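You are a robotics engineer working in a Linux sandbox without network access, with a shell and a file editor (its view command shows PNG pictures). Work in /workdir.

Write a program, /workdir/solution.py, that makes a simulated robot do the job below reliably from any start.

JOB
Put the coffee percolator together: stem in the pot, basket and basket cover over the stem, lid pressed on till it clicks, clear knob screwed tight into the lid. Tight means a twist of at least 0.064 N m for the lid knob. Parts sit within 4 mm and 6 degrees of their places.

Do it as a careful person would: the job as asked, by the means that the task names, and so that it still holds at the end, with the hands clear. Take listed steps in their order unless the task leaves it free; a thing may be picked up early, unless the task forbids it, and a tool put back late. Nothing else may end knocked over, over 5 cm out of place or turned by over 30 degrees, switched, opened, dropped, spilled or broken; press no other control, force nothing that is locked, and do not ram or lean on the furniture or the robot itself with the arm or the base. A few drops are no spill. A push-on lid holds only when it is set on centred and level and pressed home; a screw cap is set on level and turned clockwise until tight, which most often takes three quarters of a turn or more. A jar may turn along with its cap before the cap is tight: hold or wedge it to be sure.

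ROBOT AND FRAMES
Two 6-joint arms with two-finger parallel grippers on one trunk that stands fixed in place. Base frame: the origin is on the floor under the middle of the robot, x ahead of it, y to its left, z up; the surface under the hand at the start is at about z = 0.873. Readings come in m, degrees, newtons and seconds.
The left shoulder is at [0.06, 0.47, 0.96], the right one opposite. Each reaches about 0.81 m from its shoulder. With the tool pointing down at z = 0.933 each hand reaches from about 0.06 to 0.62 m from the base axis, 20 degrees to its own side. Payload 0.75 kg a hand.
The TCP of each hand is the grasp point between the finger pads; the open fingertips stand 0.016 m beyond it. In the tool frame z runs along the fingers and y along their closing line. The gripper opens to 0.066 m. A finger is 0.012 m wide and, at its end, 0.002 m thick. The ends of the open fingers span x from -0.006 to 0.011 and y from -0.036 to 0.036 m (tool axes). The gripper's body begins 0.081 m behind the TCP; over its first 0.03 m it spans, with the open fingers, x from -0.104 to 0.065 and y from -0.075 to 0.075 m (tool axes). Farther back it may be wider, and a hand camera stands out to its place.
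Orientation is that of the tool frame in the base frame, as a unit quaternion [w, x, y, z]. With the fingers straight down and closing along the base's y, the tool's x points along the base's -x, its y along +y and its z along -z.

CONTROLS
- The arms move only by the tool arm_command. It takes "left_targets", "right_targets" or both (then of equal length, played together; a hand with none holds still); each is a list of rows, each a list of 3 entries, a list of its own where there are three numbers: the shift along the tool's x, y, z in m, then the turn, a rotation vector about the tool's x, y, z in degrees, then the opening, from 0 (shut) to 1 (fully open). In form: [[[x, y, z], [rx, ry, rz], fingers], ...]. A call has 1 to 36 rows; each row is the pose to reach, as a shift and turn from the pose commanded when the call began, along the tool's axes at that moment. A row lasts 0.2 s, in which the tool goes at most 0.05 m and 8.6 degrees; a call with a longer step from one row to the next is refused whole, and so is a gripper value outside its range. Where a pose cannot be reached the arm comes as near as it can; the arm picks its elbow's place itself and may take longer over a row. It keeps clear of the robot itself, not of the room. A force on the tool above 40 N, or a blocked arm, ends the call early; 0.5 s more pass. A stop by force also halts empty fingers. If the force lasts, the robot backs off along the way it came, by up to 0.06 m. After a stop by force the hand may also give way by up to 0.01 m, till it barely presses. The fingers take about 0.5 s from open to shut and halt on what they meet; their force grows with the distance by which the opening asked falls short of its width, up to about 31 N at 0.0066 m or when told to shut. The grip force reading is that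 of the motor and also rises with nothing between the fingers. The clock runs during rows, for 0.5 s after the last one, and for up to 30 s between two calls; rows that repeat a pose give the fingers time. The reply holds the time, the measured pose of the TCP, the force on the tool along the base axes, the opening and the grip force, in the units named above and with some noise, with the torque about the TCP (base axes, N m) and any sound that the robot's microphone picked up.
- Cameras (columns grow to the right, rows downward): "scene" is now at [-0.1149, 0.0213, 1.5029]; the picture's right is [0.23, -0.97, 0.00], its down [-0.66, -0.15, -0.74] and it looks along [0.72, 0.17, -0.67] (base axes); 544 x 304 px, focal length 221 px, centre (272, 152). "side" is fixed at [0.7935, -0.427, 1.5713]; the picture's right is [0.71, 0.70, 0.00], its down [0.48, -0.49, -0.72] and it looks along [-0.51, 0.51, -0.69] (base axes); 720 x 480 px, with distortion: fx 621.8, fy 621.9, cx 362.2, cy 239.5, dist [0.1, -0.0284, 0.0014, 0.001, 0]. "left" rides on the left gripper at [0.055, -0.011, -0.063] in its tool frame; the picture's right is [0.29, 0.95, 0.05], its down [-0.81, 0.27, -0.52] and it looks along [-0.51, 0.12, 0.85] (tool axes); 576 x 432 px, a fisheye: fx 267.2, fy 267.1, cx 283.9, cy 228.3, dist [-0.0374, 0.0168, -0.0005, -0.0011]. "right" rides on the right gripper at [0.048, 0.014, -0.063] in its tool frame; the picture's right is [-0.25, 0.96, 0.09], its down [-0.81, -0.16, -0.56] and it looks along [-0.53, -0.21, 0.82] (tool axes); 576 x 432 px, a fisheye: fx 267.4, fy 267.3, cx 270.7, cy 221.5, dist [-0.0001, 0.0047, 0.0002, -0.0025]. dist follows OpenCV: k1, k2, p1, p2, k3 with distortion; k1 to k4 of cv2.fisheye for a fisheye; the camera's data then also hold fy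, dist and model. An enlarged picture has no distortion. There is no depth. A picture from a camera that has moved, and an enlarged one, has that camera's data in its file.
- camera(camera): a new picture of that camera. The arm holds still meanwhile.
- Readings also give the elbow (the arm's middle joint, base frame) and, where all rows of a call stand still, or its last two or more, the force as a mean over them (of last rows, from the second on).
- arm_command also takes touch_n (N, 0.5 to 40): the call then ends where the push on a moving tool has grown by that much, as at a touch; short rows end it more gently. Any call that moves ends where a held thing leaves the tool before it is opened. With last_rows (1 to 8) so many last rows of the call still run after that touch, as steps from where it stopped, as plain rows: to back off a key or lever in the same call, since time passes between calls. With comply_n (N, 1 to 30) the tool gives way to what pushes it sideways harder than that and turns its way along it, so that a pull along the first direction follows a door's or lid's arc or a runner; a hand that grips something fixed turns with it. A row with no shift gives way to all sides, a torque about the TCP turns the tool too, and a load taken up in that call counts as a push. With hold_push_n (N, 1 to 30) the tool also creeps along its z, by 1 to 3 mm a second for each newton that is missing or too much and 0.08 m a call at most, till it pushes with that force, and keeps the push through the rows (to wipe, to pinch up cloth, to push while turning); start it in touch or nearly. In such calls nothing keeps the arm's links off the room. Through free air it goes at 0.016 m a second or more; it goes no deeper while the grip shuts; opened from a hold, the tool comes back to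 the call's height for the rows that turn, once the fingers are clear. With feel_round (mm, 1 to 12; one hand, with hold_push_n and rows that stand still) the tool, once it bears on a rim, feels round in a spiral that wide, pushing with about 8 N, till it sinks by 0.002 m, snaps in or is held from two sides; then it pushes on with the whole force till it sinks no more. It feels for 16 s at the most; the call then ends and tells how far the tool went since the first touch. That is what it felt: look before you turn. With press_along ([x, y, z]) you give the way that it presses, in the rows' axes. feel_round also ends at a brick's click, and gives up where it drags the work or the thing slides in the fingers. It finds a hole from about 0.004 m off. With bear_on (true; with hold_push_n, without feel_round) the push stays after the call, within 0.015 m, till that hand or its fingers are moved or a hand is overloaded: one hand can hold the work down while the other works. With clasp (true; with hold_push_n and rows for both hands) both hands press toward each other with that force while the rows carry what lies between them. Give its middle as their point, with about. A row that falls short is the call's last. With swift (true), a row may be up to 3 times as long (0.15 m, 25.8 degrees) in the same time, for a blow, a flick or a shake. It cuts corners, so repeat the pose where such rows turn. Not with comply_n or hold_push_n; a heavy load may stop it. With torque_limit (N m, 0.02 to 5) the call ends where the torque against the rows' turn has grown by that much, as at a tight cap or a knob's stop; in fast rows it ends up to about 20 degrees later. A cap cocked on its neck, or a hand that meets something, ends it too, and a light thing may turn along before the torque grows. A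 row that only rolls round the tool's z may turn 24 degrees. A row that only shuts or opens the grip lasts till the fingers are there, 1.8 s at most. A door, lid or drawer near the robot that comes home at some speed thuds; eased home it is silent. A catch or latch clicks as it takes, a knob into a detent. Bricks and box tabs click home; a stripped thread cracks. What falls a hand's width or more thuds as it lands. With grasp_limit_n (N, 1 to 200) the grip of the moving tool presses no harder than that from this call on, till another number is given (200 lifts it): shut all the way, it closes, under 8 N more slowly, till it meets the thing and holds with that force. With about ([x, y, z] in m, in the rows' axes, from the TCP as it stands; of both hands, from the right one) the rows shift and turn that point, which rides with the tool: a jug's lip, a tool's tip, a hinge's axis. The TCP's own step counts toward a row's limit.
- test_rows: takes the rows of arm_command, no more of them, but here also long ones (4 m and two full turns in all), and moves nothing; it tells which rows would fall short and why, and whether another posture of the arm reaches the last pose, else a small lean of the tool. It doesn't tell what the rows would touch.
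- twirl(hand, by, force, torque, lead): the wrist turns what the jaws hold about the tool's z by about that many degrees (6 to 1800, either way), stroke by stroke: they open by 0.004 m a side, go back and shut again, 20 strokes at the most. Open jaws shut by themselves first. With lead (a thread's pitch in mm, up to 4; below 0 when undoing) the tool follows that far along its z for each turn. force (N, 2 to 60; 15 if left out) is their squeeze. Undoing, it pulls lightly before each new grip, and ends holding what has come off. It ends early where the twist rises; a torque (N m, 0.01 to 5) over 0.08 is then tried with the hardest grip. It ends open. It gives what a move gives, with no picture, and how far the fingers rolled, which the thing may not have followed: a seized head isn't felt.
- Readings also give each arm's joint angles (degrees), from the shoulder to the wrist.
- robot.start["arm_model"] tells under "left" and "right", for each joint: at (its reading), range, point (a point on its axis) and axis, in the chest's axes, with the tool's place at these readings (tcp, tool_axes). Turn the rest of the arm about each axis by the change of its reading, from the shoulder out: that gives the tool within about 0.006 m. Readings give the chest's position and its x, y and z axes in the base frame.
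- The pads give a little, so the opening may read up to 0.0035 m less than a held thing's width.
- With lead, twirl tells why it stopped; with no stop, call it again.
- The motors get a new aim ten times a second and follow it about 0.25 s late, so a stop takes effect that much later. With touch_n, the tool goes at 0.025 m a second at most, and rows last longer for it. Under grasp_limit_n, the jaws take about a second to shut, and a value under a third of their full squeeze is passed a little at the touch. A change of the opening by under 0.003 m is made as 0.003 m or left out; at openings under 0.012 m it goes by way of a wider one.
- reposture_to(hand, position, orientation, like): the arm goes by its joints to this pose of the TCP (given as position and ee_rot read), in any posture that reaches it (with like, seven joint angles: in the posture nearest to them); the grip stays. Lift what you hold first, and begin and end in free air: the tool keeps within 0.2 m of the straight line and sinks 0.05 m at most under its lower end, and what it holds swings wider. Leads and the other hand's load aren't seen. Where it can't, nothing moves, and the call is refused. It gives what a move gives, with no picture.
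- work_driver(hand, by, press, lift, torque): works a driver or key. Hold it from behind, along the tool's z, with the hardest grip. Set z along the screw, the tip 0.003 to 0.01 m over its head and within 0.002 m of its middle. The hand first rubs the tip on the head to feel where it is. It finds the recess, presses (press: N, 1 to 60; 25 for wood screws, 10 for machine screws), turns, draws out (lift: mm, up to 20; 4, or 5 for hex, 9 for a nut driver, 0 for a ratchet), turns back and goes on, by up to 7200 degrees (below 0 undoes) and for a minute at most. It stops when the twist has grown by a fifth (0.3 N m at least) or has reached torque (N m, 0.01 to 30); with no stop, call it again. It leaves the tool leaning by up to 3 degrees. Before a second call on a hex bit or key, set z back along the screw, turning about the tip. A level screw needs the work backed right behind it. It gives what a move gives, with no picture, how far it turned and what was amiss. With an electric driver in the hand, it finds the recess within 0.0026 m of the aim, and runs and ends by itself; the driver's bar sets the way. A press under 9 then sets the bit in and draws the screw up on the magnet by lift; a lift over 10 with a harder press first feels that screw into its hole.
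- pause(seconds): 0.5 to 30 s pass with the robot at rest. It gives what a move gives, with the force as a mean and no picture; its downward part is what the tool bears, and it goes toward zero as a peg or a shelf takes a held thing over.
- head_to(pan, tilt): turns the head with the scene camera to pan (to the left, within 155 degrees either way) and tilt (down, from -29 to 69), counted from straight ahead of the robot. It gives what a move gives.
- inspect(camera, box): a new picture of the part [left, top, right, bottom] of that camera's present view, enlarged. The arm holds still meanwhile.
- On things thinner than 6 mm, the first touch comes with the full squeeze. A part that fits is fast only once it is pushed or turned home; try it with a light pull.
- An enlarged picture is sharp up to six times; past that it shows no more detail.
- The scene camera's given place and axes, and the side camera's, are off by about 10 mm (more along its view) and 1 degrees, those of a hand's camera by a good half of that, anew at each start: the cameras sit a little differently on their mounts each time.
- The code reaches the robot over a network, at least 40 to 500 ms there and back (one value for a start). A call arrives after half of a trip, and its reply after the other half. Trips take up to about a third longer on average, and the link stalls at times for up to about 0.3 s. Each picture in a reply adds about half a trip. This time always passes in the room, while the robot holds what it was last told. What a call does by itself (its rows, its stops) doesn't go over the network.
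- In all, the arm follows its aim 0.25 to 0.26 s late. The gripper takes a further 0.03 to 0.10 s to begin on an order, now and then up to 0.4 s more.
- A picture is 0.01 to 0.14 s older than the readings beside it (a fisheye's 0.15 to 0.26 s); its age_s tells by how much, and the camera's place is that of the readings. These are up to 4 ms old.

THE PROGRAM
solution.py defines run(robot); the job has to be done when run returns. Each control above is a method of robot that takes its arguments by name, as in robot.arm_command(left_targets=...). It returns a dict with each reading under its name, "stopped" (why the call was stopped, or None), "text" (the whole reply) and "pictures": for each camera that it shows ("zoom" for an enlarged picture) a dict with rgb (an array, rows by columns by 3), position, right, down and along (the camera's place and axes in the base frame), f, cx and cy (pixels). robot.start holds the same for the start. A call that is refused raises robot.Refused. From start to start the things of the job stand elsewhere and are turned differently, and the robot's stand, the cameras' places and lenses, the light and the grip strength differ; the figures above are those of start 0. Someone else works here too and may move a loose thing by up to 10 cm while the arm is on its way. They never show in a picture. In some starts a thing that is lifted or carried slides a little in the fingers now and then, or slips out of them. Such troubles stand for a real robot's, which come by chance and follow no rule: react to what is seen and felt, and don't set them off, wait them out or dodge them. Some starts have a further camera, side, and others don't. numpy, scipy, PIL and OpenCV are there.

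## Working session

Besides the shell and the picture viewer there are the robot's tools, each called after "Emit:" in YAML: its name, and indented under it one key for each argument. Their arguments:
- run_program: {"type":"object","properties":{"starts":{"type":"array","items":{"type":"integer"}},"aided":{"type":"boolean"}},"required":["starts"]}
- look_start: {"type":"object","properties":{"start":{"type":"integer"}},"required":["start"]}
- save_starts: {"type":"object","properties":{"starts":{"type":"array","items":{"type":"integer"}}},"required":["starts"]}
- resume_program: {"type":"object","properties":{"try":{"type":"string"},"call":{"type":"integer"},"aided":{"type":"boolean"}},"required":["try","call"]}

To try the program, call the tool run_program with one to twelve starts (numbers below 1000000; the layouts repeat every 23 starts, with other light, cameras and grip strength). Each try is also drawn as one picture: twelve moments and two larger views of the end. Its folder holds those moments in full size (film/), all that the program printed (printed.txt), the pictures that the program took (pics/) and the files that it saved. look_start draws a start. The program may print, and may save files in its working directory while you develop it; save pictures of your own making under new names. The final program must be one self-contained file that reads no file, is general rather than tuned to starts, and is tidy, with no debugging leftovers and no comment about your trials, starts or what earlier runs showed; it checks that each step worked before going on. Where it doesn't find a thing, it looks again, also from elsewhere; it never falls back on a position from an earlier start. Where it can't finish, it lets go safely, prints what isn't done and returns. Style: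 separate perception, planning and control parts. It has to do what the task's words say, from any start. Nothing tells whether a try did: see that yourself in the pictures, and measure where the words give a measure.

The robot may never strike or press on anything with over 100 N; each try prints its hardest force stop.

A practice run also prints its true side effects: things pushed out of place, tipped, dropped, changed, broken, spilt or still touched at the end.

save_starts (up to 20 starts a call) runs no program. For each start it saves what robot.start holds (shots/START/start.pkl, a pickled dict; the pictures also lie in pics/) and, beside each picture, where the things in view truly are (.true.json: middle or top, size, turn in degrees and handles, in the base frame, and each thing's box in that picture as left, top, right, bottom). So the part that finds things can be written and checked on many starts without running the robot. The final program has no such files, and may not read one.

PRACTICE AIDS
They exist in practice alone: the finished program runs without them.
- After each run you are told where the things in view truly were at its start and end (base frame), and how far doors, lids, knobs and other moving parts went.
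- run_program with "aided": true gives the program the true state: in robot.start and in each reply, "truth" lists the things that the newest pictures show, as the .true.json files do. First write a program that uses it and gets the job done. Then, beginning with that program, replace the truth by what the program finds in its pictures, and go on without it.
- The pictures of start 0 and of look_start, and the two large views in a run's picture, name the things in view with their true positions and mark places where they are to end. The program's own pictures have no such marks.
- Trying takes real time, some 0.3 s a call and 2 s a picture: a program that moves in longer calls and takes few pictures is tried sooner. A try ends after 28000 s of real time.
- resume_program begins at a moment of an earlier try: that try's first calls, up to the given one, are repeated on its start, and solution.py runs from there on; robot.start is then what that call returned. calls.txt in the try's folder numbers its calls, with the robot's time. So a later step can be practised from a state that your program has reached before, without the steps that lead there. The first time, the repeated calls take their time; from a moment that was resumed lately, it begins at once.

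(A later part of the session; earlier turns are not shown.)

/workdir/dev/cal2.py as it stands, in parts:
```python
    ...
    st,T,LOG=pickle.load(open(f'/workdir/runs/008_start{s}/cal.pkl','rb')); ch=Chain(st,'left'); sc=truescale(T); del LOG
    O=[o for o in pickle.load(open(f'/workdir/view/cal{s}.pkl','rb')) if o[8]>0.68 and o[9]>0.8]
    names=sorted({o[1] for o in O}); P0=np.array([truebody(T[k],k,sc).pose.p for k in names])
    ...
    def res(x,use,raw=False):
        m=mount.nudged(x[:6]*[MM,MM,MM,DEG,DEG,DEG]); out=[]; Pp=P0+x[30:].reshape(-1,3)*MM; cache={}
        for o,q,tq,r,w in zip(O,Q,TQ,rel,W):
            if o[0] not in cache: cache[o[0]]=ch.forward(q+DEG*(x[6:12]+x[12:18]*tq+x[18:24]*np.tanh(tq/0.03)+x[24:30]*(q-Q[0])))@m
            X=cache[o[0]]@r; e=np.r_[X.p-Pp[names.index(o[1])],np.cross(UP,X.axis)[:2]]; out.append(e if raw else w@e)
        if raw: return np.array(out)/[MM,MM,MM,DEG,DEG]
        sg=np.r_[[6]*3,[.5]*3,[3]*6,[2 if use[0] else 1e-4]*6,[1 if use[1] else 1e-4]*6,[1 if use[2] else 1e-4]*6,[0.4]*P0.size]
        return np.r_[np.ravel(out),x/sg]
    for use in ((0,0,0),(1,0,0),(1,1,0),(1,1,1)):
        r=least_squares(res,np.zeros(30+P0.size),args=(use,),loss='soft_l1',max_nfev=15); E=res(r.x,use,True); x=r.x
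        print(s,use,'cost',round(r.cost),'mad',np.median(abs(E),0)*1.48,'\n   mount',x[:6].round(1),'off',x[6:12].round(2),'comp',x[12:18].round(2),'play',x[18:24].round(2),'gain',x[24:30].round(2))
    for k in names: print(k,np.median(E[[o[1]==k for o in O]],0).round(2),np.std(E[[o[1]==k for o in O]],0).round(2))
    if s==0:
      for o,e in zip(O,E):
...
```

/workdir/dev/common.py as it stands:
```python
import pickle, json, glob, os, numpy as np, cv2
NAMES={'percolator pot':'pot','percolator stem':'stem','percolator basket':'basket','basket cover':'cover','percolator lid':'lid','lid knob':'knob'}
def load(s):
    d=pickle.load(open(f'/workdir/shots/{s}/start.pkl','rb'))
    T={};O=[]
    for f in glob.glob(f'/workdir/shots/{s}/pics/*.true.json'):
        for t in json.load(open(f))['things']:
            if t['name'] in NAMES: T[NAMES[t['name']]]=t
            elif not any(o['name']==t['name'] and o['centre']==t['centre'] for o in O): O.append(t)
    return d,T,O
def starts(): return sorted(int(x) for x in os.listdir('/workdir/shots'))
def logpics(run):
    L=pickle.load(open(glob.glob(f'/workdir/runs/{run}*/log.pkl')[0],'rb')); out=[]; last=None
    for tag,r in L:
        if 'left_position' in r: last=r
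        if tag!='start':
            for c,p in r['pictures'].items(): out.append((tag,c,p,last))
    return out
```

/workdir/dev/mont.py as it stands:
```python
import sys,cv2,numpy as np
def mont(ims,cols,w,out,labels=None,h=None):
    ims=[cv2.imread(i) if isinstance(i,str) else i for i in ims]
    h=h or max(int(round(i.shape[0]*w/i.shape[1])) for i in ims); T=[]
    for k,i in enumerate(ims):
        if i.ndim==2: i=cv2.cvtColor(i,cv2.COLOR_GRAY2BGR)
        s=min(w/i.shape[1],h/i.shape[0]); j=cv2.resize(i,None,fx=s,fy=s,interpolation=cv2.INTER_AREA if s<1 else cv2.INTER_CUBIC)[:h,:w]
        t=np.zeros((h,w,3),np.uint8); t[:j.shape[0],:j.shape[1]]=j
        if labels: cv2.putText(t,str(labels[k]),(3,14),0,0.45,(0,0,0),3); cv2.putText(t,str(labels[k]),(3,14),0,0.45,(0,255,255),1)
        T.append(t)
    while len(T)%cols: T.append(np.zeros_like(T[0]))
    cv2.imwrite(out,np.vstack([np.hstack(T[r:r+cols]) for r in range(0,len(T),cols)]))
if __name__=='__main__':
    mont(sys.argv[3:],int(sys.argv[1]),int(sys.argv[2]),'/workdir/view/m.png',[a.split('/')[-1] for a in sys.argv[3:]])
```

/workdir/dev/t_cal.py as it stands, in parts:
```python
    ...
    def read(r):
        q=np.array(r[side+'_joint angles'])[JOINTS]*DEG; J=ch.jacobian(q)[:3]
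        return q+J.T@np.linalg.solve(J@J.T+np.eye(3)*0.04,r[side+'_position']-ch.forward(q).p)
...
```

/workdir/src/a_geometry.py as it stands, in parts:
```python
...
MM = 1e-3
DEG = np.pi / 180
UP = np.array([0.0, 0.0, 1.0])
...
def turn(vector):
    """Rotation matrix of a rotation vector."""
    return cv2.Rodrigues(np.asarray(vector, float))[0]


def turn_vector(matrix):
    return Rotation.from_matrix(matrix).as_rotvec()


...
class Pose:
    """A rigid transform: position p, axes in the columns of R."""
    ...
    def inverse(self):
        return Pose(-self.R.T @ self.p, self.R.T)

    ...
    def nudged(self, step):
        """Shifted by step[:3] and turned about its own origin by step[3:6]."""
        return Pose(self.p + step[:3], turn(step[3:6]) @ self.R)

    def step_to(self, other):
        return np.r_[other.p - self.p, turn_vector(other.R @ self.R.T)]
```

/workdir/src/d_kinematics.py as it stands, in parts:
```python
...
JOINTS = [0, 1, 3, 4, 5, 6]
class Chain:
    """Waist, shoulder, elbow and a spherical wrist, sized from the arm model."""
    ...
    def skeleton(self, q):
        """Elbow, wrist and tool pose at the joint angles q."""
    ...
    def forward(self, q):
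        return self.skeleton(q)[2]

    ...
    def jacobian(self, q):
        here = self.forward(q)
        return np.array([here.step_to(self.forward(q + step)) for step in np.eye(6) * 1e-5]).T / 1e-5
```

```bash
cd /workdir/dev && python3 - <<'E'
s=open('cal2.py').read()
s=s.replace("r=least_squares(res,np.zeros(30+P0.size),args=(use,),loss='soft_l1',max_nfev=15); E=res(r.x,use,True); x=r.x",
"""x=np.zeros(30+P0.size+len(names))
        for it in range(3):
            f=res(x,use); J=np.array([(res(x+d,use)-f)/1e-3 for d in np.eye(len(x))*1e-3]).T; dx=0*x; w=np.ones(len(f))
            for k in range(20):
                dx=-np.linalg.solve(J.T@(J*w[:,None]),J.T@(w*f)); w=1/(1+(f+J@dx)**2/9); w[-len(x):]=1
            x=x+dx
        E=res(x,use,True); cost=9*np.log1p(res(x,use)**2/9).sum()""")
s=s.replace("round(r.cost)","round(cost),'scale',x[-len(names):].round(2)").replace("x[30:].reshape","x[30:30+P0.size].reshape").replace("X=cache[o[0]]@r;","X=cache[o[0]]@Pose(r.p*(1+0.01*x[30+P0.size+names.index(o[1])]),r.R);").replace("[0.4]*P0.size]","[0.4]*P0.size,[3]*len(names)]")
s=s.replace("if o[8]>0.68 and o[9]>0.8]","if o[8]>0.62 and o[9]>0.8 and abs(o[3]).max()>4*DEG]")
s=s[:s.index("    if s==0:")]+"    print({k:T[k]['size'] for k in names})\n"
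open('cal2.py','w').write(s)
E
python3 cal2.py
```

```text
0 (0, 0, 0) cost 619 scale [-2.37  0.26  0.07 -0.06] mad [0.339 0.457 0.502 0.239 0.344] 
   mount [ 2.7 -4.7 -7.1  0.   0.1  0.1] off [-0.88 -0.23  0.05  1.73  0.63 -1.63] comp [ 0. -0.  0.  0. -0. -0.] play [ 0. -0.  0.  0. -0. -0.] gain [-0. -0.  0. -0.  0. -0.]
0 (1, 0, 0) cost 590 scale [-2.23  0.43  0.53  0.11] mad [0.307 0.437 0.39  0.252 0.297] 
   mount [ 3.  -4.7 -8.2  0.   0.1  0.1] off [-0.87  0.27 -1.12  1.72  0.78 -1.62] comp [ 0.   -0.05  0.27 -0.32 -0.67 -0.56] play [ 0.  0. -0. -0. -0. -0.] gain [-0.  0.  0. -0.  0. -0.]
0 (1, 1, 0) cost 590 scale [-2.22  0.43  0.52  0.11] mad [0.318 0.417 0.391 0.256 0.302] 
   mount [ 3.  -4.7 -8.3  0.   0.1  0.1] off [-0.86  0.25 -1.02  1.72  0.79 -1.62] comp [ 0.   -0.05  0.27 -0.32 -0.65  0.1 ] play [ 0.    0.03 -0.11 -0.   -0.01 -0.04] gain [-0.  0.  0. -0.  0. -0.]
0 (1, 1, 1) cost 535 scale [-1.41  1.27  1.68  1.  ] mad [0.316 0.417 0.406 0.22  0.334] 
   mount [ 3.5 -4.8 -9.5  0.   0.1  0.1] off [-0.91 -0.44 -0.86  1.83  1.02 -1.58] comp [ 0.    0.12  0.12  0.19 -0.37  0.05] play [ 0.   -0.05 -0.1  -0.01  0.   -0.  ] gain [ 0.29 -0.23  0.72  0.54  0.53 -0.01]
cover [ 0.02 -0.12  0.24 -0.   -0.01] [0.43 0.47 1.75 0.51 0.41]
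lid [ 0.11  0.07 -0.04  0.09 -0.13] [0.24 0.25 0.21 0.08 0.18]
pot [-4.11  4.79 -0.1   0.27  0.94] [4.28 2.57 1.35 0.98 0.7 ]
stem [ 0.15 -0.19 -0.05 -0.07 -0.18] [1.37 0.97 3.92 0.34 0.54]
{'cover': [0.084, 0.084, 0.019], 'lid': [0.1, 0.1, 0.033], 'pot': [0.165, 0.104, 0.135], 'stem': [0.079, 0.079, 0.143]}
5 (0, 0, 0) cost 692 scale [-0.41 -3.23 -0.13 -1.25 -0.22] mad [0.552 0.543 1.201 0.239 0.351] 
   mount [  7.8   6.3 -11.    0.1   0.6  -0. ] off [ 0.82  0.2  -0.2  -2.15  0.35 -1.78] comp [ 0. -0.  0. -0.  0.  0.] play [ 0.  0. -0.  0.  0.  0.] gain [-0. -0.  0. -0. -0. -0.]
5 (1, 0, 0) cost 684 scale [-0.39 -3.24 -0.17 -1.23 -0.22] mad [0.708 0.495 1.121 0.277 0.341] 
   mount [ 7.7  6.2 -9.8  0.1  0.5 -0. ] off [ 0.82  0.26 -0.78 -2.15  0.53 -1.78] comp [ 0.   -0.01  0.1   0.22  0.19  1.86] play [ 0.  0. -0.  0.  0.  0.] gain [-0.  0.  0. -0. -0. -0.]
5 (1, 1, 0) cost 679 scale [-0.38 -3.24 -0.18 -1.21 -0.21] mad [0.7   0.558 1.083 0.277 0.337] 
   mount [ 7.6  6.1 -9.5  0.   0.6 -0. ] off [ 0.81  0.24 -0.83 -2.13  0.58 -1.77] comp [ 0.   -0.01  0.12  0.27  0.08  0.24] play [ 0.    0.03 -0.09  0.    0.04  0.1 ] gain [-0.  0.  0. -0. -0. -0.]
5 (1, 1, 1) cost 668 scale [-0.5  -3.35 -0.27 -1.34 -0.33] mad [0.51  0.586 1.008 0.261 0.303] 
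   mount [ 7.7  6.2 -9.   0.   0.5 -0. ] off [ 0.84  0.93 -1.12 -2.16  0.66 -1.77] comp [ 0.   -0.15  0.19 -0.02 -0.14  0.38] play [ 0.    0.1  -0.12  0.01  0.04  0.12] gain [-0.14  0.67 -0.03 -0.28 -0.12 -0.02]
basket [ 0.1  -0.01 -0.01  0.01 -0.17] [0.86 0.69 1.06 0.47 0.54]
cover [ 0.18  0.18  0.04  0.21 -0.64] [1.05 0.88 2.38 0.66 0.71]
lid [-0.14  0.02 -0.04  0.07 -0.07] [0.29 0.45 0.19 0.06 0.12]
pot [ 0.07 12.08  0.18  1.2   1.71] [1.65 1.   2.26 1.12 0.4 ]
stem [ 0.01  0.08 -0.57 -0.07  0.03] [0.72 0.91 1.87 0.17 0.27]
{'basket': [0.075, 0.075, 0.043], 'cover': [0.081, 0.081, 0.019], 'lid': [0.097, 0.097, 0.032], 'pot': [0.159, 0.101, 0.131], 'stem': [0.077, 0.077, 0.138]}
8 (0, 0, 0) cost 538 scale [-1.02 -2.77 -0.28 -1.42  0.22] mad [0.428 0.436 0.602 0.568 0.24 ] 
   mount [ 6.3 -2.8 -4.7 -0.6  0.1 -0.1] off [-0.02 -0.23  0.08  1.09 -1.14  2.68] comp [-0.  0. -0.  0. -0. -0.] play [-0. -0.  0.  0. -0. -0.] gain [ 0.  0. -0. -0.  0.  0.]
8 (1, 0, 0) cost 489 scale [-0.91 -2.89 -0.38 -1.3  -0.  ] mad [0.394 0.377 0.476 0.337 0.308] 
   mount [ 5.9 -2.5 -1.4 -0.6  0.1 -0.1] off [-0.15 -1.09  0.67  1.22 -1.09  2.6 ] comp [-0.    0.06 -0.1   1.01  0.44 -0.31] play [-0. -0.  0.  0. -0. -0.] gain [ 0. -0. -0.  0. -0.  0.]
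8 (1, 1, 0) cost 485 scale [-0.91 -2.91 -0.41 -1.31 -0.02] mad [0.378 0.368 0.496 0.338 0.281] 
   mount [ 5.9 -2.5 -1.8 -0.6  0.1 -0.1] off [-0.15 -1.01  0.9   1.22 -1.19  2.6 ] comp [-0.    0.06 -0.15  0.88  0.63 -0.03] play [-0.   -0.11  0.1   0.01 -0.06 -0.07] gain [ 0. -0. -0.  0. -0.  0.]
8 (1, 1, 1) cost 451 scale [-0.53 -2.44  0.05 -0.92  0.34] mad [0.353 0.379 0.452 0.365 0.308] 
   mount [ 6.3 -2.4 -2.1 -0.5  0.1 -0.1] off [-0.29 -1.46  1.17  1.14 -1.04  2.6 ] comp [-0.    0.13 -0.25  0.45  0.46 -0.04] play [-0.   -0.16  0.13 -0.02 -0.07 -0.07] gain [ 0.46 -0.39 -0.05 -0.09 -0.26  0.03]
basket [-0.09  0.03 -0.07  0.09 -0.31] [0.13 0.21 0.3  0.22 0.17]
cover [ 0.03  0.24  0.28  0.34 -0.04] [0.51 1.91 2.33 0.34 0.38]
lid [ 0.06  0.03 -0.01  0.19 -0.15] [0.18 0.19 0.24 0.11 0.08]
pot [-0.56  0.26 -0.05 -0.05 -0.27] [5.88 2.71 2.78 0.48 1.18]
stem [ 0.29  0.3  -0.26  0.12 -0.37] [0.59 0.68 1.89 0.43 0.3 ]
{'basket': [0.074, 0.074, 0.043], 'cover': [0.081, 0.081, 0.019], 'lid': [0.096, 0.096, 0.032], 'pot': [0.158, 0.1, 0.13], 'stem': [0.076, 0.076, 0.137]}
```

```bash
cd /workdir && cat > dev/t_hys.py <<'E'
import pickle
def run(robot):
    side='left'; ch=Chain(robot.start,side); LOG=[]
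    def read(r):
        q=np.array(r[side+'_joint angles'])[JOINTS]*DEG; J=ch.jacobian(q)[:3]
        return q+J.T@np.linalg.solve(J@J.T+np.eye(3)*0.04,r[side+'_position']-ch.forward(q).p)
    S=dict(c=read(robot.start))
    def go(c,n=1,hold=0,tag=''):
        base=ch.forward(S['c']).inverse(); rows=[]
        for k in range(1,n+1):
            T=base@ch.forward(S['c']+(c-S['c'])*k/n); rows.append([list(T.p),list(turn_vector(T.R)/DEG),1])
        r=robot.arm_command(**{side+'_targets':rows+rows[-1:]*hold}); S['c']=c
        LOG.append((tag,c,read(r),r[side+'_contact_force'],r[side+'_wrist_torque'],r['time'])); return r
    q0=ch.inverse(Pose([0.40,0.14,1.07],turn([0,0,-45*DEG])@np.diag([-1.,1,-1])))
    print(go(q0,10)['text'])
    for i in range(3): r=robot.pause(seconds=4); LOG.append(('pause',S['c'],read(r),r[side+'_contact_force'],r[side+'_wrist_torque'],r['time']))
    sg=np.array([1,1,-1,1,1,1.])
    for st,n,rows,hold in ((0.12,22,2,0),(0.5,7,1,0),(0.5,7,4,0),(1.5,3,2,0),(1.5,3,8,0)):
        for d in (1,-1):
            for i in range(n): go(S['c']+sg*d*st*DEG,rows,hold,tag=f'{st}/{rows}')
            for i in range(2): go(S['c'],4,0,tag='still')
    pickle.dump(LOG,open('hys.pkl','wb'))
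E
cat src/a_geometry.py src/d_kinematics.py dev/t_hys.py > solution.py
```

```text
(no output)
```

Emit:
run_program:
  starts: [0,8]
  aided: true

```text
start 0: the program ran to its end; ended at 156 s after 108 calls; force stops 0; side effects: none; picture: runs/009_start0/film.png
truly, at the start (base frame, m): percolator pot middle [0.541, 0.065, 0.941], turned -45.0 degrees; percolator stem middle [0.358, 0.275, 0.945], turned -163.0 degrees; percolator basket middle [0.449, -0.141, 0.896], turned 26.0 degrees; basket cover middle [0.395, 0.148, 0.883], turned -98.0 degrees; percolator lid middle [0.489, 0.288, 0.89], turned -48.0 degrees; lid knob middle [0.339, 0.007, 0.888], turned 55.0 degrees; tea bag middle [0.582, -0.167, 0.877]; tea strainer middle [0.342, -0.152, 0.735], turned -86.0 degrees; tea bag middle [0.572, -0.231, 0.877]; wooden spoon middle [0.343, 0.15, 0.72], turned -94.0 degrees; dial middle [0.667, 0.213, 0.921], turned to 0.0 degrees (shut 0.0, open 355.0); utensil drawer middle [0.419, 0.024, 0.744], slid to 0.0425 (shut 0.0, open 0.36); kitchen timer middle [0.667, 0.213, 0.891], turned -82.0 degrees
truly, at the end (base frame, m): percolator pot middle [0.541, 0.065, 0.941], turned -45.0 degrees; percolator stem middle [0.358, 0.275, 0.945], turned -163.0 degrees; percolator basket middle [0.449, -0.141, 0.896], turned 26.0 degrees; basket cover middle [0.395, 0.148, 0.883], turned -98.0 degrees; percolator lid middle [0.489, 0.288, 0.89], turned -48.0 degrees; lid knob middle [0.339, 0.007, 0.888], turned 55.0 degrees; dial middle [0.667, 0.213, 0.921], turned to 0.0 degrees (shut 0.0, open 355.0); kitchen timer middle [0.667, 0.213, 0.891], turned -82.0 degrees; utensil drawer middle [0.419, 0.024, 0.744], slid to 0.0425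 (shut 0.0, open 0.36); wooden spoon middle [0.343, 0.15, 0.72], turned -94.0 degrees; salt shaker middle [0.729, 0.152, 0.917], turned -93.0 degrees; pepper shaker middle [0.747, 0.244, 0.917], turned -96.0 degrees; dish brush middle [0.694, 0.301, 0.892], turned 1.0 degrees; tea bag middle [0.582, -0.167, 0.877]; cereal bowl middle [0.749, 0.018, 0.909], turned -66.0 degrees; tea strainer middle [0.342, -0.152, 0.735], turned -86.0 degrees
truly, parts that move: dial turns from 0 (shut) to 355 (open) degrees: 0 at the start, 0 to 0 on the way, 0 at the end; utensil drawer slides from 0 (shut) to 360 (open) mm: 42.5 at the start, 42.5 to 42.5 on the way, 42.5 at the end
time: 2.7
left_position: [0.3977, 0.1391, 1.0692]
left_ee_rot: [-0.002, 0.381, 0.924, 0.001]
left_contact_force: [-7.5, 6.5, -4.1]
left_wrist_torque: [0.03, 0.06, 0.08]
left_finger_gap: 0.066
left_gripper_force: 0.0
left_joint angles: [44.4, 24.8, 0.0, 53.4, 0.0, 102.1, -0.4]
left_elbow: [0.1882, 0.344, 1.2069]
right_position: [0.2753, -0.0872, 1.1321]
right_ee_rot: [-0.006, -0.003, 1.0, -0.01]
right_contact_force: [0.1, -0.5, 0.0]
right_wrist_torque: [-0.05, 0.06, 0.02]
right_finger_gap: 0.066
right_gripper_force: 0.0
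right_joint angles: [60.6, 21.9, 0.0, 45.4, 0.1, 114.0, 60.3]
right_elbow: [0.1419, -0.3239, 1.2161]
left joints allow a turn about the tool's z of: [170.0, -170.0]
chest position: [0.0, -0.0, 0.96]
chest axes: [[1.0, 0.0, 0.0], [0.0, 1.0, 0.0], [0.0, 0.0, 1.0]]
head pan, tilt: [13.0, 42.3]

start 8: the program ran to its end; ended at 177 s after 108 calls; force stops 0; side effects: none; picture: runs/009_start8/film.png
truly, at the start (base frame, m): percolator pot middle [0.508, 0.014, 0.931], turned -56.0 degrees; percolator stem middle [0.353, 0.227, 0.935], turned 62.0 degrees; percolator basket middle [0.351, -0.061, 0.888], turned -163.0 degrees; basket cover middle [0.358, 0.095, 0.876], turned -69.0 degrees; percolator lid middle [0.449, 0.192, 0.882], turned 175.0 degrees; lid knob middle [0.38, -0.173, 0.88], turned -49.0 degrees; dial middle [0.604, 0.182, 0.914], turned to 0.0 degrees (shut 0.0, open 355.0); kitchen timer middle [0.604, 0.182, 0.884], turned -79.0 degrees; utensil drawer middle [0.467, -0.046, 0.737], slid to 0.0 (shut 0.0, open 0.36); tea bag middle [0.613, -0.214, 0.87]
truly, at the end (base frame, m): percolator pot middle [0.508, 0.014, 0.931], turned -56.0 degrees; percolator stem middle [0.353, 0.227, 0.935], turned 62.0 degrees; percolator basket middle [0.351, -0.061, 0.888], turned -163.0 degrees; basket cover middle [0.358, 0.095, 0.876], turned -69.0 degrees; percolator lid middle [0.449, 0.192, 0.882], turned 175.0 degrees; lid knob middle [0.38, -0.173, 0.88], turned -49.0 degrees; dial middle [0.604, 0.182, 0.914], turned to 0.0 degrees (shut 0.0, open 355.0); kitchen timer middle [0.604, 0.182, 0.884], turned -79.0 degrees; pepper shaker middle [0.719, 0.216, 0.914], turned -88.0 degrees; utensil drawer middle [0.467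, -0.046, 0.737], slid to 0.0 (shut 0.0, open 0.36); dish brush middle [0.677, 0.271, 0.887], turned 2.0 degrees; salt shaker middle [0.781, 0.141, 0.91], turned -108.0 degrees; tea bag middle [0.613, -0.214, 0.87]; cereal bowl middle [0.787, -0.007, 0.9], turned -128.0 degrees
truly, parts that move: dial turns from 0 (shut) to 355 (open) degrees: 0 at the start, 0 to 0 on the way, 0 at the end; utensil drawer slides from 0 (shut) to 360 (open) mm: 0 at the start, 0 to 0 on the way, 0 at the end
time: 2.8
left_position: [0.3979, 0.1406, 1.07]
left_ee_rot: [-0.002, 0.379, 0.925, 0.001]
left_contact_force: [-7.1, 5.7, -4.3]
left_wrist_torque: [-0.01, 0.06, 0.09]
left_finger_gap: 0.066
left_gripper_force: 0.1
left_joint angles: [44.3, 24.7, 0.0, 53.3, 0.0, 102.3, -0.4]
left_elbow: [0.189, 0.3451, 1.208]
right_position: [0.2714, -0.0995, 1.1224]
right_ee_rot: [-0.006, -0.003, 1.0, -0.01]
right_contact_force: [1.0, 1.4, 0.2]
right_wrist_torque: [0.0, 0.02, 0.0]
right_finger_gap: 0.066
right_gripper_force: 0.0
right_joint angles: [60.3, 17.4, 0.0, 54.5, 0.1, 109.5, 59.9]
right_elbow: [0.1329, -0.3431, 1.2291]
left joints allow a turn about the tool's z of: [170.0, -170.0]
chest position: [-0.0, 0.0, 0.9599]
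chest axes: [[1.0, 0.0, 0.0], [0.0, 1.0, 0.0], [0.0, 0.0, 1.0]]
head pan, tilt: [15.1, 50.9]
```

```bash
cd /workdir/dev && cat > plot.py <<'E'
import numpy as np,cv2
COL=[(255,0,0),(0,0,255),(0,150,0),(200,0,200),(0,150,200),(0,0,0)]
def plot(series,w=750,h=190,title='',line=True,ylim=None):
    im=np.full((h,w,3),255,np.uint8); X=np.concatenate([s[0] for s in series]); Y=np.concatenate([s[1] for s in series]); x0,x1=X.min(),X.max()+1e-9; y0,y1=ylim or (Y.min(),Y.max()+1e-9)
    f=lambda x,y:(int(45+(x-x0)/(x1-x0)*(w-55)),int(h-15-(y-y0)/(y1-y0)*(h-30)))
    for y in np.linspace(y0,y1,5): cv2.line(im,f(x0,y),f(x1,y),(220,220,220)); cv2.putText(im,f'{y:.2f}',(0,f(x0,y)[1]+4),0,0.38,(0,0,0))
    for x in np.linspace(x0,x1,6): cv2.putText(im,f'{x:.1f}',(f(x,y0)[0]-20,h-2),0,0.38,(0,0,0))
    for k,(x,y) in enumerate(series):
        P=[f(a,b) for a,b in zip(x,y)]
        for p in P: cv2.circle(im,p,2,COL[k%6],-1)
        if line: cv2.polylines(im,[np.array(P)],False,COL[k%6])
    cv2.putText(im,title,(50,11),0,0.4,(0,0,0)); return im
E
cat > hys1.py <<'E'
from lib import *; from plot import plot
cols=[]
for s in(0,8):
    L=pickle.load(open(f'/workdir/runs/009_start{s}/hys.pkl','rb')); C=np.array([l[1] for l in L])/DEG; Q=np.array([l[2] for l in L])/DEG; n=np.arange(len(L))
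    cols.append(np.vstack([plot([(n,(C-Q)[:,j])],title=f'start {s} j{j} cmd-read') for j in range(6)]))
cv2.imwrite('/workdir/view/m.png',np.hstack(cols))
E
python3 hys1.py
```

```text
(no output)
```

View /workdir/view/m.png

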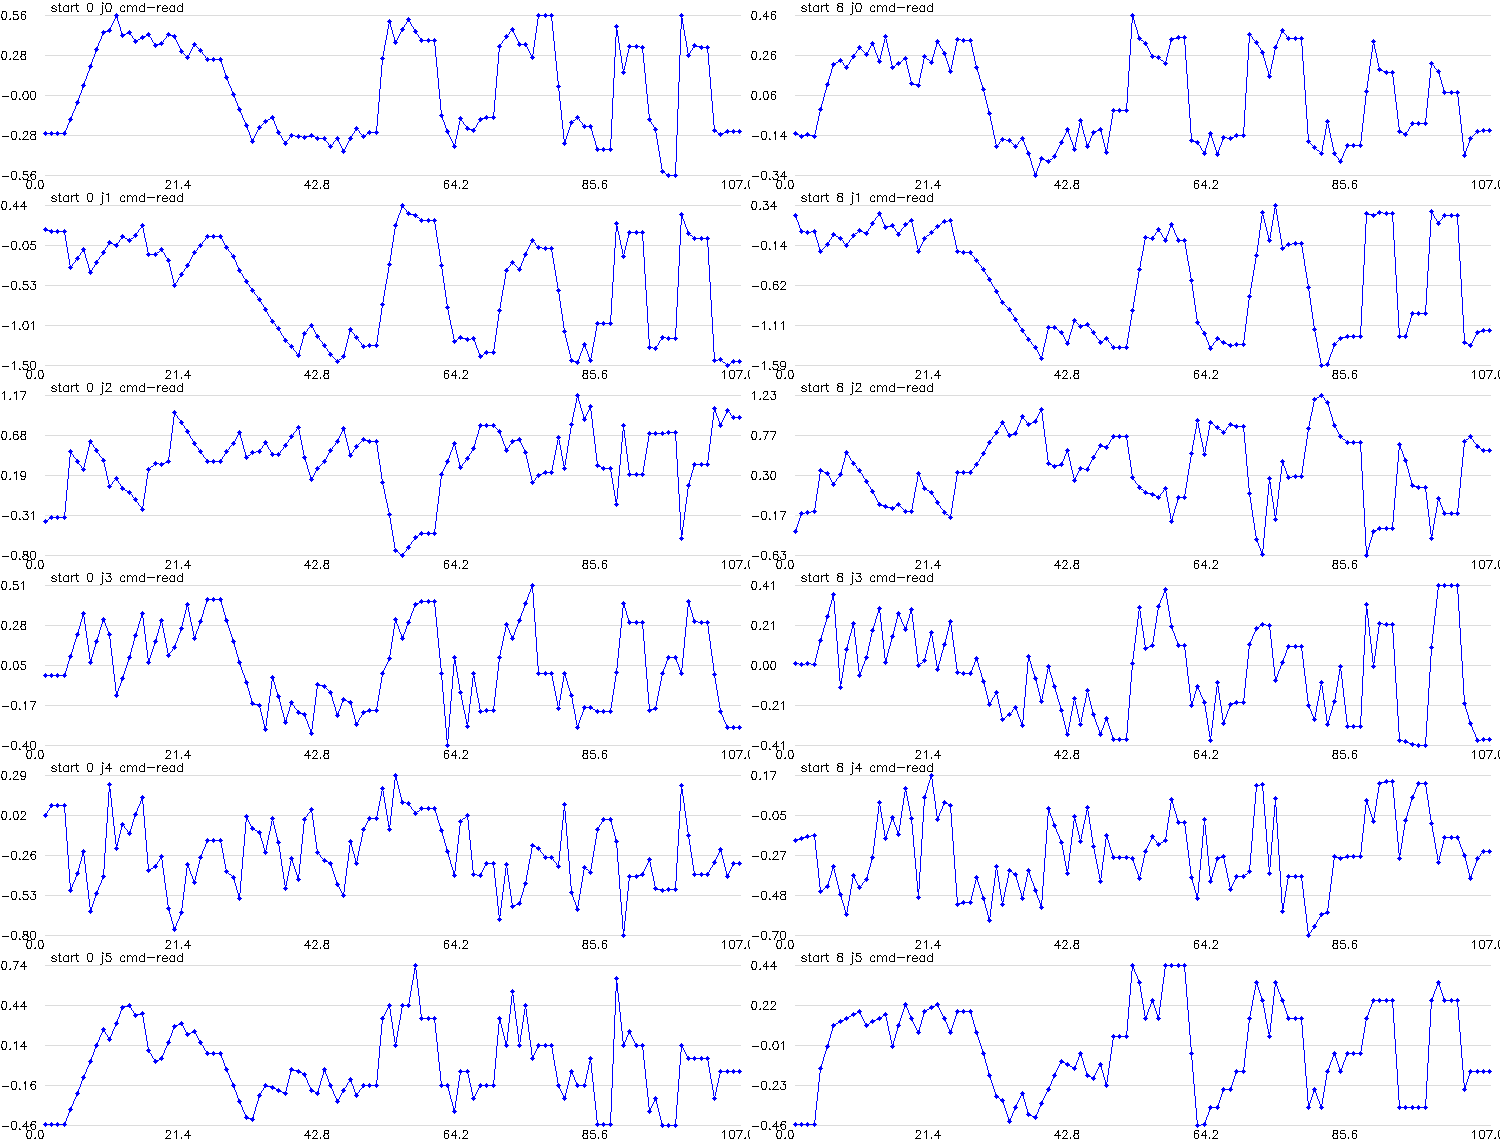

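```bash
cd /workdir/dev && cat > hys2.py <<'E'
from lib import *; from plot import plot
np.set_printoptions(precision=2)
st=load(0)[0]; ch=Chain(st,'left')
L=pickle.load(open(f'/workdir/runs/009_start0/hys.pkl','rb')); prev=L[0]
M=turn([0,0,-45*DEG]).T
for i,l in enumerate(L[:72]):
    e=ch.forward(l[2]).step_to(ch.forward(l[1])); d=ch.forward(prev[2]).step_to(ch.forward(l[2]))
    print(i,l[0],'dq',' '.join(f'{x:5.2f}' for x in (l[2]-prev[2])/DEG),'| dp',' '.join(f'{x:5.1f}' for x in M@d[:3]/MM),'| err',' '.join(f'{x:5.1f}' for x in M@e[:3]/MM),'F',(M@l[3]).round(0),round(l[5]-prev[5],1)); prev=l
E
python3 hys2.py
```

```text
0  dq  0.00  0.00  0.00  0.00  0.00  0.00 | dp   0.0   0.0   0.0 | err   1.1   2.2   0.8 F [-10.  -1.  -4.] 0.0
1 pause dq  0.00  0.02 -0.05  0.00 -0.07  0.00 | dp   0.4   0.0   0.1 | err   0.7   2.2   0.8 F [-10.  -0.  -4.] 4.7
2 pause dq  0.00  0.00  0.00  0.00  0.00  0.00 | dp   0.0   0.0   0.0 | err   0.7   2.2   0.8 F [-9. -0. -4.] 4.8
3 pause dq  0.00  0.00  0.00  0.00  0.00  0.00 | dp   0.0   0.0   0.0 | err   0.7   2.2   0.8 F [-10.  -0.  -3.] 4.7
4 0.12/2 dq  0.03  0.56 -0.93  0.01  0.70  0.00 | dp   0.8  -0.2   0.1 | err  -0.0   1.1   0.3 F [-11.   1.  -5.] 1.2
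5 0.12/2 dq  0.00  0.00  0.00  0.00  0.00  0.00 | dp   0.0   0.0   0.0 | err   0.1  -0.3  -0.1 F [-7. -0. -4.] 1.1
6 0.12/2 dq  0.00  0.01 -0.02  0.00 -0.03  0.00 | dp   0.2  -0.0  -0.0 | err   0.0  -1.7  -0.5 F [ 1. -0.  1.] 1.2
7 0.12/2 dq -0.01  0.41 -0.47  0.39  0.53  0.00 | dp   0.0  -1.2  -1.0 | err   0.1  -1.9   0.1 F [-10.  -1.  -5.] 1.2
8 0.12/2 dq  0.00  0.00  0.00  0.00  0.00  0.00 | dp   0.0   0.0   0.0 | err   0.2  -3.3  -0.3 F [-7. -1. -4.] 1.1
9 0.12/2 dq  0.00  0.00  0.00  0.00  0.00  0.00 | dp   0.0   0.0   0.0 | err   0.3  -4.7  -0.7 F [-4. -0. -2.] 1.2
10 0.12/2 dq  0.10 -0.00  0.20  0.20 -0.50  0.20 | dp   1.3  -1.5  -1.0 | err  -0.9  -4.5  -0.0 F [5. 0. 4.] 1.1
11 0.12/2 dq  0.02  0.15 -0.22  0.47  0.55  0.00 | dp  -1.1  -1.7  -0.1 | err   0.3  -4.2  -0.3 F [-6.  0. -3.] 1.2
12 0.12/2 dq  0.26  0.02  0.01  0.03 -0.04  0.00 | dp   0.1  -2.2  -0.2 | err   0.2  -3.4  -0.5 F [-5.  1. -1.] 1.1
13 0.12/2 dq  0.10  0.17 -0.08 -0.00  0.18  0.10 | dp  -0.1  -0.8  -1.0 | err   0.4  -4.0   0.1 F [-7.  0. -3.] 1.2
14 0.12/2 dq  0.18  0.05 -0.03 -0.01 -0.01  0.20 | dp   0.2  -1.5  -0.3 | err   0.3  -3.9   0.0 F [-6.  1. -3.] 1.1
15 0.12/2 dq  0.09  0.00 -0.00 -0.00 -0.00  0.10 | dp  -0.0  -0.7  -0.0 | err   0.4  -4.5  -0.4 F [-6.  1. -2.] 1.2
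16 0.12/2 dq  0.10  0.47 -0.60  0.40  0.62  0.40 | dp   0.1  -2.2  -0.7 | err   0.3  -3.7   0.0 F [-11.   1.  -5.] 1.2
17 0.12/2 dq  0.20  0.13 -0.19 -0.00  0.09  0.20 | dp   0.3  -1.6  -0.1 | err   0.0  -3.5  -0.3 F [-8.  1. -2.] 1.1
18 0.12/2 dq  0.11  0.06 -0.11  0.00  0.05  0.10 | dp   0.2  -0.9   0.1 | err  -0.1  -4.0  -0.7 F [-11.  -0.  -4.] 1.2
19 0.12/2 dq  0.05  0.25 -0.15  0.32  0.48  0.00 | dp  -0.9  -1.5  -1.2 | err   0.8  -3.9   0.1 F [-10.  -0.  -5.] 1.2
20 0.12/2 dq  0.13  0.42 -0.73  0.07  0.26  0.00 | dp   1.6  -1.4   0.2 | err  -0.7  -4.0  -0.4 F [-9.  0. -4.] 1.1
21 0.12/2 dq  0.23 -0.00  0.01  0.01  0.01  0.10 | dp  -0.1  -1.9   0.0 | err  -0.6  -3.4  -0.8 F [-9.  1. -5.] 1.2
22 0.12/2 dq  0.16  0.00 -0.01 -0.01 -0.21  0.20 | dp   0.7  -1.3  -0.0 | err  -1.2  -3.5  -1.2 F [1. 0. 2.] 1.1
23 0.12/2 dq  0.03 -0.03  0.02  0.31  0.24  0.10 | dp  -1.0  -1.2   0.2 | err  -0.2  -3.6  -1.7 F [-7.  1. -2.] 1.1
24 0.12/2 dq  0.16  0.04 -0.03  0.03 -0.05  0.20 | dp   0.3  -1.5  -0.2 | err  -0.4  -3.6  -1.9 F [-1.  1.  1.] 1.2
25 0.12/2 dq  0.18  0.01  0.01 -0.01  0.00  0.20 | dp  -0.1  -1.5  -0.1 | err  -0.3  -3.5  -2.2 F [-3.  1. -0.] 1.2
26 still dq  0.00  0.00  0.00  0.00  0.00  0.00 | dp   0.0   0.0   0.0 | err  -0.3  -3.5  -2.2 F [-3.  1.  0.] 1.6
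27 still dq  0.00  0.00  0.00  0.00  0.00  0.00 | dp   0.0   0.0   0.0 | err  -0.3  -3.5  -2.2 F [-3.  1. -0.] 1.5
28 0.12/2 dq  0.00  0.01  0.00  0.00  0.09  0.00 | dp  -0.3   0.0  -0.1 | err  -0.1  -2.1  -1.7 F [-5.  0. -3.] 1.2
29 0.12/2 dq -0.00 -0.01  0.02 -0.00 -0.08  0.00 | dp   0.2  -0.0   0.0 | err  -0.3  -0.7  -1.4 F [-7.  1. -4.] 1.1
30 0.12/2 dq -0.01  0.05 -0.01 -0.00  0.02  0.00 | dp   0.1   0.1  -0.4 | err  -0.4   0.6  -0.6 F [-4. -0. -2.] 1.2
31 0.12/2 dq -0.00  0.01  0.43 -0.00 -0.68  0.00 | dp   1.4  -0.0  -2.4 | err  -1.8   2.0   2.1 F [ 7. -0.  4.] 1.2
32 0.12/2 dq -0.01 -0.02  0.06 -0.00 -0.03 -0.10 | dp  -0.0   0.1  -0.1 | err  -1.8   3.3   2.6 F [ 6. -1.  3.] 1.2
33 0.12/2 dq -0.22 -0.00  0.10 -0.11 -0.09 -0.30 | dp   0.2   2.2  -0.5 | err  -2.0   2.5   3.5 F [ 7. -1.  2.] 1.1
34 0.12/2 dq -0.16  0.00  0.01  0.02  0.01 -0.20 | dp  -0.0   1.3  -0.1 | err  -2.0   2.6   3.9 F [ 3. -1.  0.] 1.1
35 0.12/2 dq -0.15  0.02  0.27 -0.42 -0.35 -0.10 | dp   0.7   2.6  -1.6 | err  -2.7   1.4   5.9 F [10. -0.  5.] 1.2
36 0.12/2 dq -0.02 -0.03  0.12 -0.01  0.04 -0.10 | dp  -0.5   0.2  -0.3 | err  -2.3   2.6   6.6 F [ 3. -0.  1.] 1.2
37 0.12/2 dq -0.04  0.03  0.01  0.02  0.19 -0.10 | dp  -0.7   0.3  -0.3 | err  -1.7   3.7   7.2 F [ 0. -1. -2.] 1.1
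38 0.12/2 dq -0.18 -0.05  0.00 -0.23 -0.33 -0.30 | dp   1.1   2.2   0.4 | err  -2.9   2.9   7.2 F [ 5. -1. -0.] 1.2
39 0.12/2 dq -0.11 -0.01  0.02 -0.07  0.02 -0.10 | dp  -0.1   1.2   0.0 | err  -2.8   3.1   7.6 F [ 9. -1.  3.] 1.1
40 0.12/2 dq -0.11 -0.38  0.48 -0.10 -0.53 -0.10 | dp   0.0   1.3   0.7 | err  -2.9   3.3   7.3 F [11. -1.  5.] 1.2
41 0.12/2 dq -0.13 -0.23  0.40 -0.01 -0.18  0.00 | dp  -0.7   1.2  -0.1 | err  -2.3   3.5   7.8 F [11. -0.  4.] 1.2
42 0.12/2 dq -0.10  0.02 -0.02 -0.40  0.17 -0.10 | dp  -0.5   2.2  -0.1 | err  -1.9   2.7   8.3 F [ 3. -0. -2.] 1.1
43 0.12/2 dq -0.12 -0.01  0.03 -0.11 -0.06 -0.30 | dp   0.1   1.4  -0.1 | err  -2.1   2.7   8.7 F [ 6. -1.  1.] 1.1
44 0.12/2 dq -0.06 -0.02 -0.01 -0.09 -0.10  0.00 | dp   0.4   0.8   0.2 | err  -2.6   3.3   8.9 F [ 6. -1.  0.] 1.2
45 0.12/2 dq -0.17 -0.03  0.00  0.01  0.02  0.00 | dp  -0.1   1.4   0.3 | err  -2.5   3.3   9.0 F [ 8. -0.  2.] 1.3
46 0.12/2 dq -0.03 -0.18 -0.03 -0.21 -0.04 -0.20 | dp  -0.1   1.0   1.7 | err  -2.5   3.7   7.7 F [11. -0.  4.] 1.1
47 0.12/2 dq -0.20 -0.44  0.45 -0.10 -0.49 -0.20 | dp  -0.2   2.0   1.4 | err  -2.5   3.1   6.7 F [10.  0.  2.] 1.2
48 0.12/2 dq -0.19 -0.03  0.01  0.00  0.03  0.00 | dp  -0.2   1.6   0.2 | err  -2.4   2.9   6.9 F [ 8. -0.  2.] 1.2
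49 0.12/2 dq -0.06 -0.01  0.04 -0.19 -0.35 -0.20 | dp   1.1   1.2  -0.2 | err  -3.6   3.1   7.4 F [12. -1.  5.] 1.1
50 still dq -0.03 -0.01  0.02 -0.01 -0.07  0.00 | dp   0.2   0.3   0.0 | err  -3.8   2.8   7.4 F [11. -1.  4.] 1.6
51 still dq  0.00  0.00  0.00  0.00  0.00  0.00 | dp   0.0   0.0   0.0 | err  -3.8   2.8   7.4 F [11. -1.  4.] 1.5
52 0.5/1 dq -0.02  0.00 -0.00  0.29  0.30  0.00 | dp  -1.0  -0.9   0.0 | err  -2.3  -2.1   5.8 F [ 5. -0.  2.] 1.0
53 0.5/1 dq  0.24  0.02 -0.11  0.42  0.78  0.40 | dp  -2.4  -3.4   0.4 | err   0.5  -4.6   3.9 F [-7.  1. -4.] 1.0
54 0.5/1 dq  0.65  0.02 -0.06  0.28  0.13  0.80 | dp  -0.3  -6.3   0.2 | err   1.1  -4.1   2.2 F [-7.  0. -3.] 0.9
55 0.5/1 dq  0.41  0.26 -0.44  0.61  0.69  0.20 | dp  -1.0  -5.4   0.2 | err   2.2  -4.5   0.4 F [-10.   0.  -5.] 1.0
56 0.5/1 dq  0.43  0.60 -0.59  0.41  0.51  0.50 | dp   0.6  -4.9  -1.9 | err   1.8  -5.4   0.8 F [-9.  1. -5.] 0.9
57 0.5/1 dq  0.59  0.52 -0.62  0.39  0.56  0.20 | dp   0.2  -6.2  -1.1 | err   1.6  -5.1   0.4 F [-10.   1.  -5.] 1.0
58 0.5/1 dq  0.56  0.57 -0.55  0.48  0.47  0.90 | dp   0.4  -6.3  -1.8 | err   1.2  -4.6   0.6 F [-11.   1.  -6.] 0.9
59 still dq  0.00  0.00  0.00  0.00  0.00  0.00 | dp   0.0   0.0   0.0 | err   1.2  -4.6   0.6 F [-11.   1.  -5.] 1.6
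60 still dq  0.00  0.00  0.00  0.00  0.00  0.00 | dp   0.0   0.0   0.0 | err   1.2  -4.6   0.6 F [-11.   1.  -4.] 1.5
61 0.5/1 dq  0.02  0.04 -0.23 -0.09 -0.35  0.00 | dp   1.8   0.0   0.7 | err  -0.6   1.2   1.4 F [ 6. -1.  3.] 1.0
62 0.5/1 dq -0.38  0.01  0.34 -0.09 -0.36 -0.50 | dp   0.6   3.5  -1.9 | err  -1.3   3.5   4.8 F [ 8. -1.  3.] 1.0
63 0.5/1 dq -0.39 -0.09  0.27 -1.00 -0.34 -0.30 | dp   0.6   6.6  -0.8 | err  -2.0   2.7   7.1 F [11. -1.  4.] 1.1
64 0.5/1 dq -0.70 -0.54  0.81 -0.30 -0.87 -0.80 | dp   0.3   6.9   0.4 | err  -2.6   1.7   8.3 F [12. -1.  4.] 1.0
65 0.5/1 dq -0.42 -0.47  0.38 -0.31 -0.54 -0.50 | dp   0.2   4.6   1.9 | err  -3.1   3.0   7.9 F [12. -0.  3.] 0.9
66 0.5/1 dq -0.49 -0.52  0.38 -0.80 -0.10 -0.30 | dp  -1.4   6.8   2.4 | err  -2.0   2.0   7.1 F [11. -0.  4.] 1.0
67 0.5/1 dq -0.57 -0.28  0.22 -0.29 -0.49 -0.60 | dp   0.7   5.8   1.2 | err  -3.2   2.1   7.5 F [11. -0.  5.] 1.0
68 still dq -0.01 -0.04 -0.00 -0.01 -0.08  0.00 | dp   0.2   0.1   0.4 | err  -3.4   2.0   7.1 F [12. -1.  4.] 1.5
69 still dq  0.00  0.00  0.00  0.00  0.00  0.00 | dp   0.0   0.0   0.0 | err  -3.4   2.0   7.1 F [12. -0.  4.] 1.6
70 0.5/4 dq  0.00 -0.01 -0.42  0.20  0.88  0.00 | dp  -2.0  -0.7   2.3 | err  -0.9  -3.2   3.3 F [-6.  1. -5.] 1.6
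71 0.5/4 dq  0.43  0.01 -0.26  0.31  0.13  0.70 | dp   0.2  -4.6   1.2 | err  -0.7  -4.4   0.5 F [-3.  0. -1.] 1.5
```

```bash
cd /workdir/dev && head -c 600 ../runs/008_start0/calls.txt; cat > sag1.py <<'E'
from lib import *; from plot import plot
from scipy.optimize import least_squares
np.set_printoptions(precision=2)
def levers(ch,q):
    e,w,t=ch.skeleton(q); J=ch.jacobian(q); ax=J[3:].T; org=[ch.shoulder,ch.shoulder,e,w,w,w]
    M=[(0.8,(ch.shoulder+e)/2,1),(0.75,(e+w)/2,2),(0.75,w+0.08*t.axis-0.01*t.R[:,0],5)]
    return np.array([sum(m*np.cross(p-org[j],-9.8*UP)@ax[j] for m,p,l in M if l>=j) for j in range(6)])
cols=[]
for s in (0,5,8):
    st,T,LOG=pickle.load(open(f'/workdir/runs/008_start{s}/cal.pkl','rb')); ch=Chain(st,'left'); ch.limits*=2; M=[e for e in LOG if e[0]=='move']; del LOG
    q=np.array(st['left_joint angles'])[JOINTS]*DEG; J=ch.jacobian(q)[:3]; q=q+J.T@np.linalg.solve(J@J.T+np.eye(3)*0.04,st['left_position']-ch.forward(q).p); qs=q
    lag0=np.zeros(6); d=np.array([0.3,0.68,0.3,0.17,0.08,0.32])*DEG; X=Pose(); D=[]
    for _,q1,qd,r in M:
        dq=qd-q; mv=abs(dq)>0.05*DEG; lag=np.where(mv,np.sign(dq)*d,lag0*0.8); dq=dq*mv
        X=X@ch.forward(q+lag0).inverse()@ch.forward(q+dq+lag); lag0=np.where(abs(q1-q)>0.08*DEG,np.sign(q1-q)*d,q+dq+lag-q1)
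        if abs(dq).max()>4*DEG: D.append((X,q1,q1-q,levers(ch,q1)))
        q=q1
    Q=np.array([x[1] for x in D]); S=np.tanh(np.array([x[2] for x in D])/(0.3*DEG)); TQ=np.array([x[3] for x in D])
    def lags(x):
        C=Pose(st['left_position'],np.diag([-1.,1,-1])).nudged(x*[MM,MM,MM,DEG,DEG,DEG]); return np.array([np.linalg.solve(ch.jacobian(q),ch.forward(q).step_to(C@e[0])) for e,q in zip(D,Q)])/DEG
    def res(x,show=False):
        L=lags(x); out=[]
        for j in range(6):
            A=np.c_[S[:,j],TQ[:,j],S[:,j]*abs(TQ[:,j])]; A=A[:,:[1,3,2,2,2,2][j]]; c=np.linalg.lstsq(A,L[:,j],rcond=None)[0]; out.append(L[:,j]-A@c)
            if show: print(' j',j,c,'res',out[-1].std().round(2),'tq',TQ[:,j].min().round(2),TQ[:,j].max().round(2))
        return np.ravel(out)
    r=least_squares(res,np.zeros(6)); print(s,r.x,'start',qs/DEG); res(r.x,True); L=lags(r.x)
    cols.append(np.vstack([plot([(TQ[S[:,j]*g>0,j] if j else Q[S[:,j]*g>0,0],L[S[:,j]*g>0,j]) for g in(1,-1)],w=500,h=150,line=False,title=f'j{j}') for j in range(6)]))
cv2.imwrite('/workdir/view/m.png',np.hstack(cols))
E
python3 sag1.py
```

```text
1 2.1 s arm_command
2 2.3 s inspect
3 4.8 s arm_command
4 5.1 s inspect
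5 8.3 s arm_command
6 8.6 s inspect
7 9.0 s inspect
8 9.4 s inspect
9 11.2 s arm_command
10 11.5 s inspect
11 11.8 s inspect
12 12.2 s inspect
13 16.8 s arm_command
14 21.1 s arm_command
15 21.4 s inspect
16 21.7 s inspect
17 22.1 s inspect
18 23.7 s arm_command
19 25.3 s arm_command
20 25.6 s inspect
21 25.9 s inspect
22 26.3 s inspect
23 28.0 s arm_command
24 29.6 s arm_command
25 29.8 s inspect
26 30.2 s inspect
27 30.6 s inspect
28 32.3 s arm_command
29 33.9 s arm_command
30 34.1 s inspect
31 34.4 s inspect
32 34.8 s i0 [ 0.42  1.4   6.34  0.13  0.08 -0.09] start [ 49.41   4.03  70.99   0.01 106.18  49.3 ]
 j 0 [0.27] res 0.14 tq -0.0 0.0
 j 1 [-0.15 -0.15  0.15] res 0.2 tq 2.41 7.25
 j 2 [ 0.63 -0.17] res 0.44 tq 3.05 3.57
 j 3 [ 0.07 -0.75] res 0.1 tq -0.35 0.19
 j 4 [ 0.12 -0.39] res 0.28 tq -0.01 0.29
 j 5 [0.33 1.06] res 0.2 tq -0.03 0.02
5 [-1.4   1.74  6.74  0.12  0.17 -0.28] start [ 49.61   5.23  71.01   0.   104.99  49.3 ]
 j 0 [0.24] res 0.11 tq -0.0 0.0
 j 1 [ 0.31 -0.2   0.06] res 0.17 tq 2.47 7.29
 j 2 [ 0.48 -0.1 ] res 0.29 tq 3.06 3.57
 j 3 [ 0.05 -1.32] res 0.14 tq -0.22 0.19
 j 4 [ 0.08 -0.22] res 0.25 tq -0.05 0.29
 j 5 [ 0.46 -0.68] res 0.18 tq -0.03 0.02
8 [ 0.2   0.18  6.3  -0.07  0.02 -0.2 ] start [ 49.59   5.2   71.3    0.1  104.7   49.4 ]
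 j 0 [0.22] res 0.12 tq -0.0 0.0
 j 1 [ 0.1  -0.15  0.1 ] res 0.21 tq 2.46 7.08
 j 2 [ 0.53 -0.17] res 0.32 tq 3.09 3.57
 j 3 [ 0.09 -1.09] res 0.11 tq -0.35 0.19
 j 4 [ 0.01 -1.91] res 0.19 tq -0.01 0.28
 j 5 [0.35 2.72] res 0.16 tq -0.03 0.02
```

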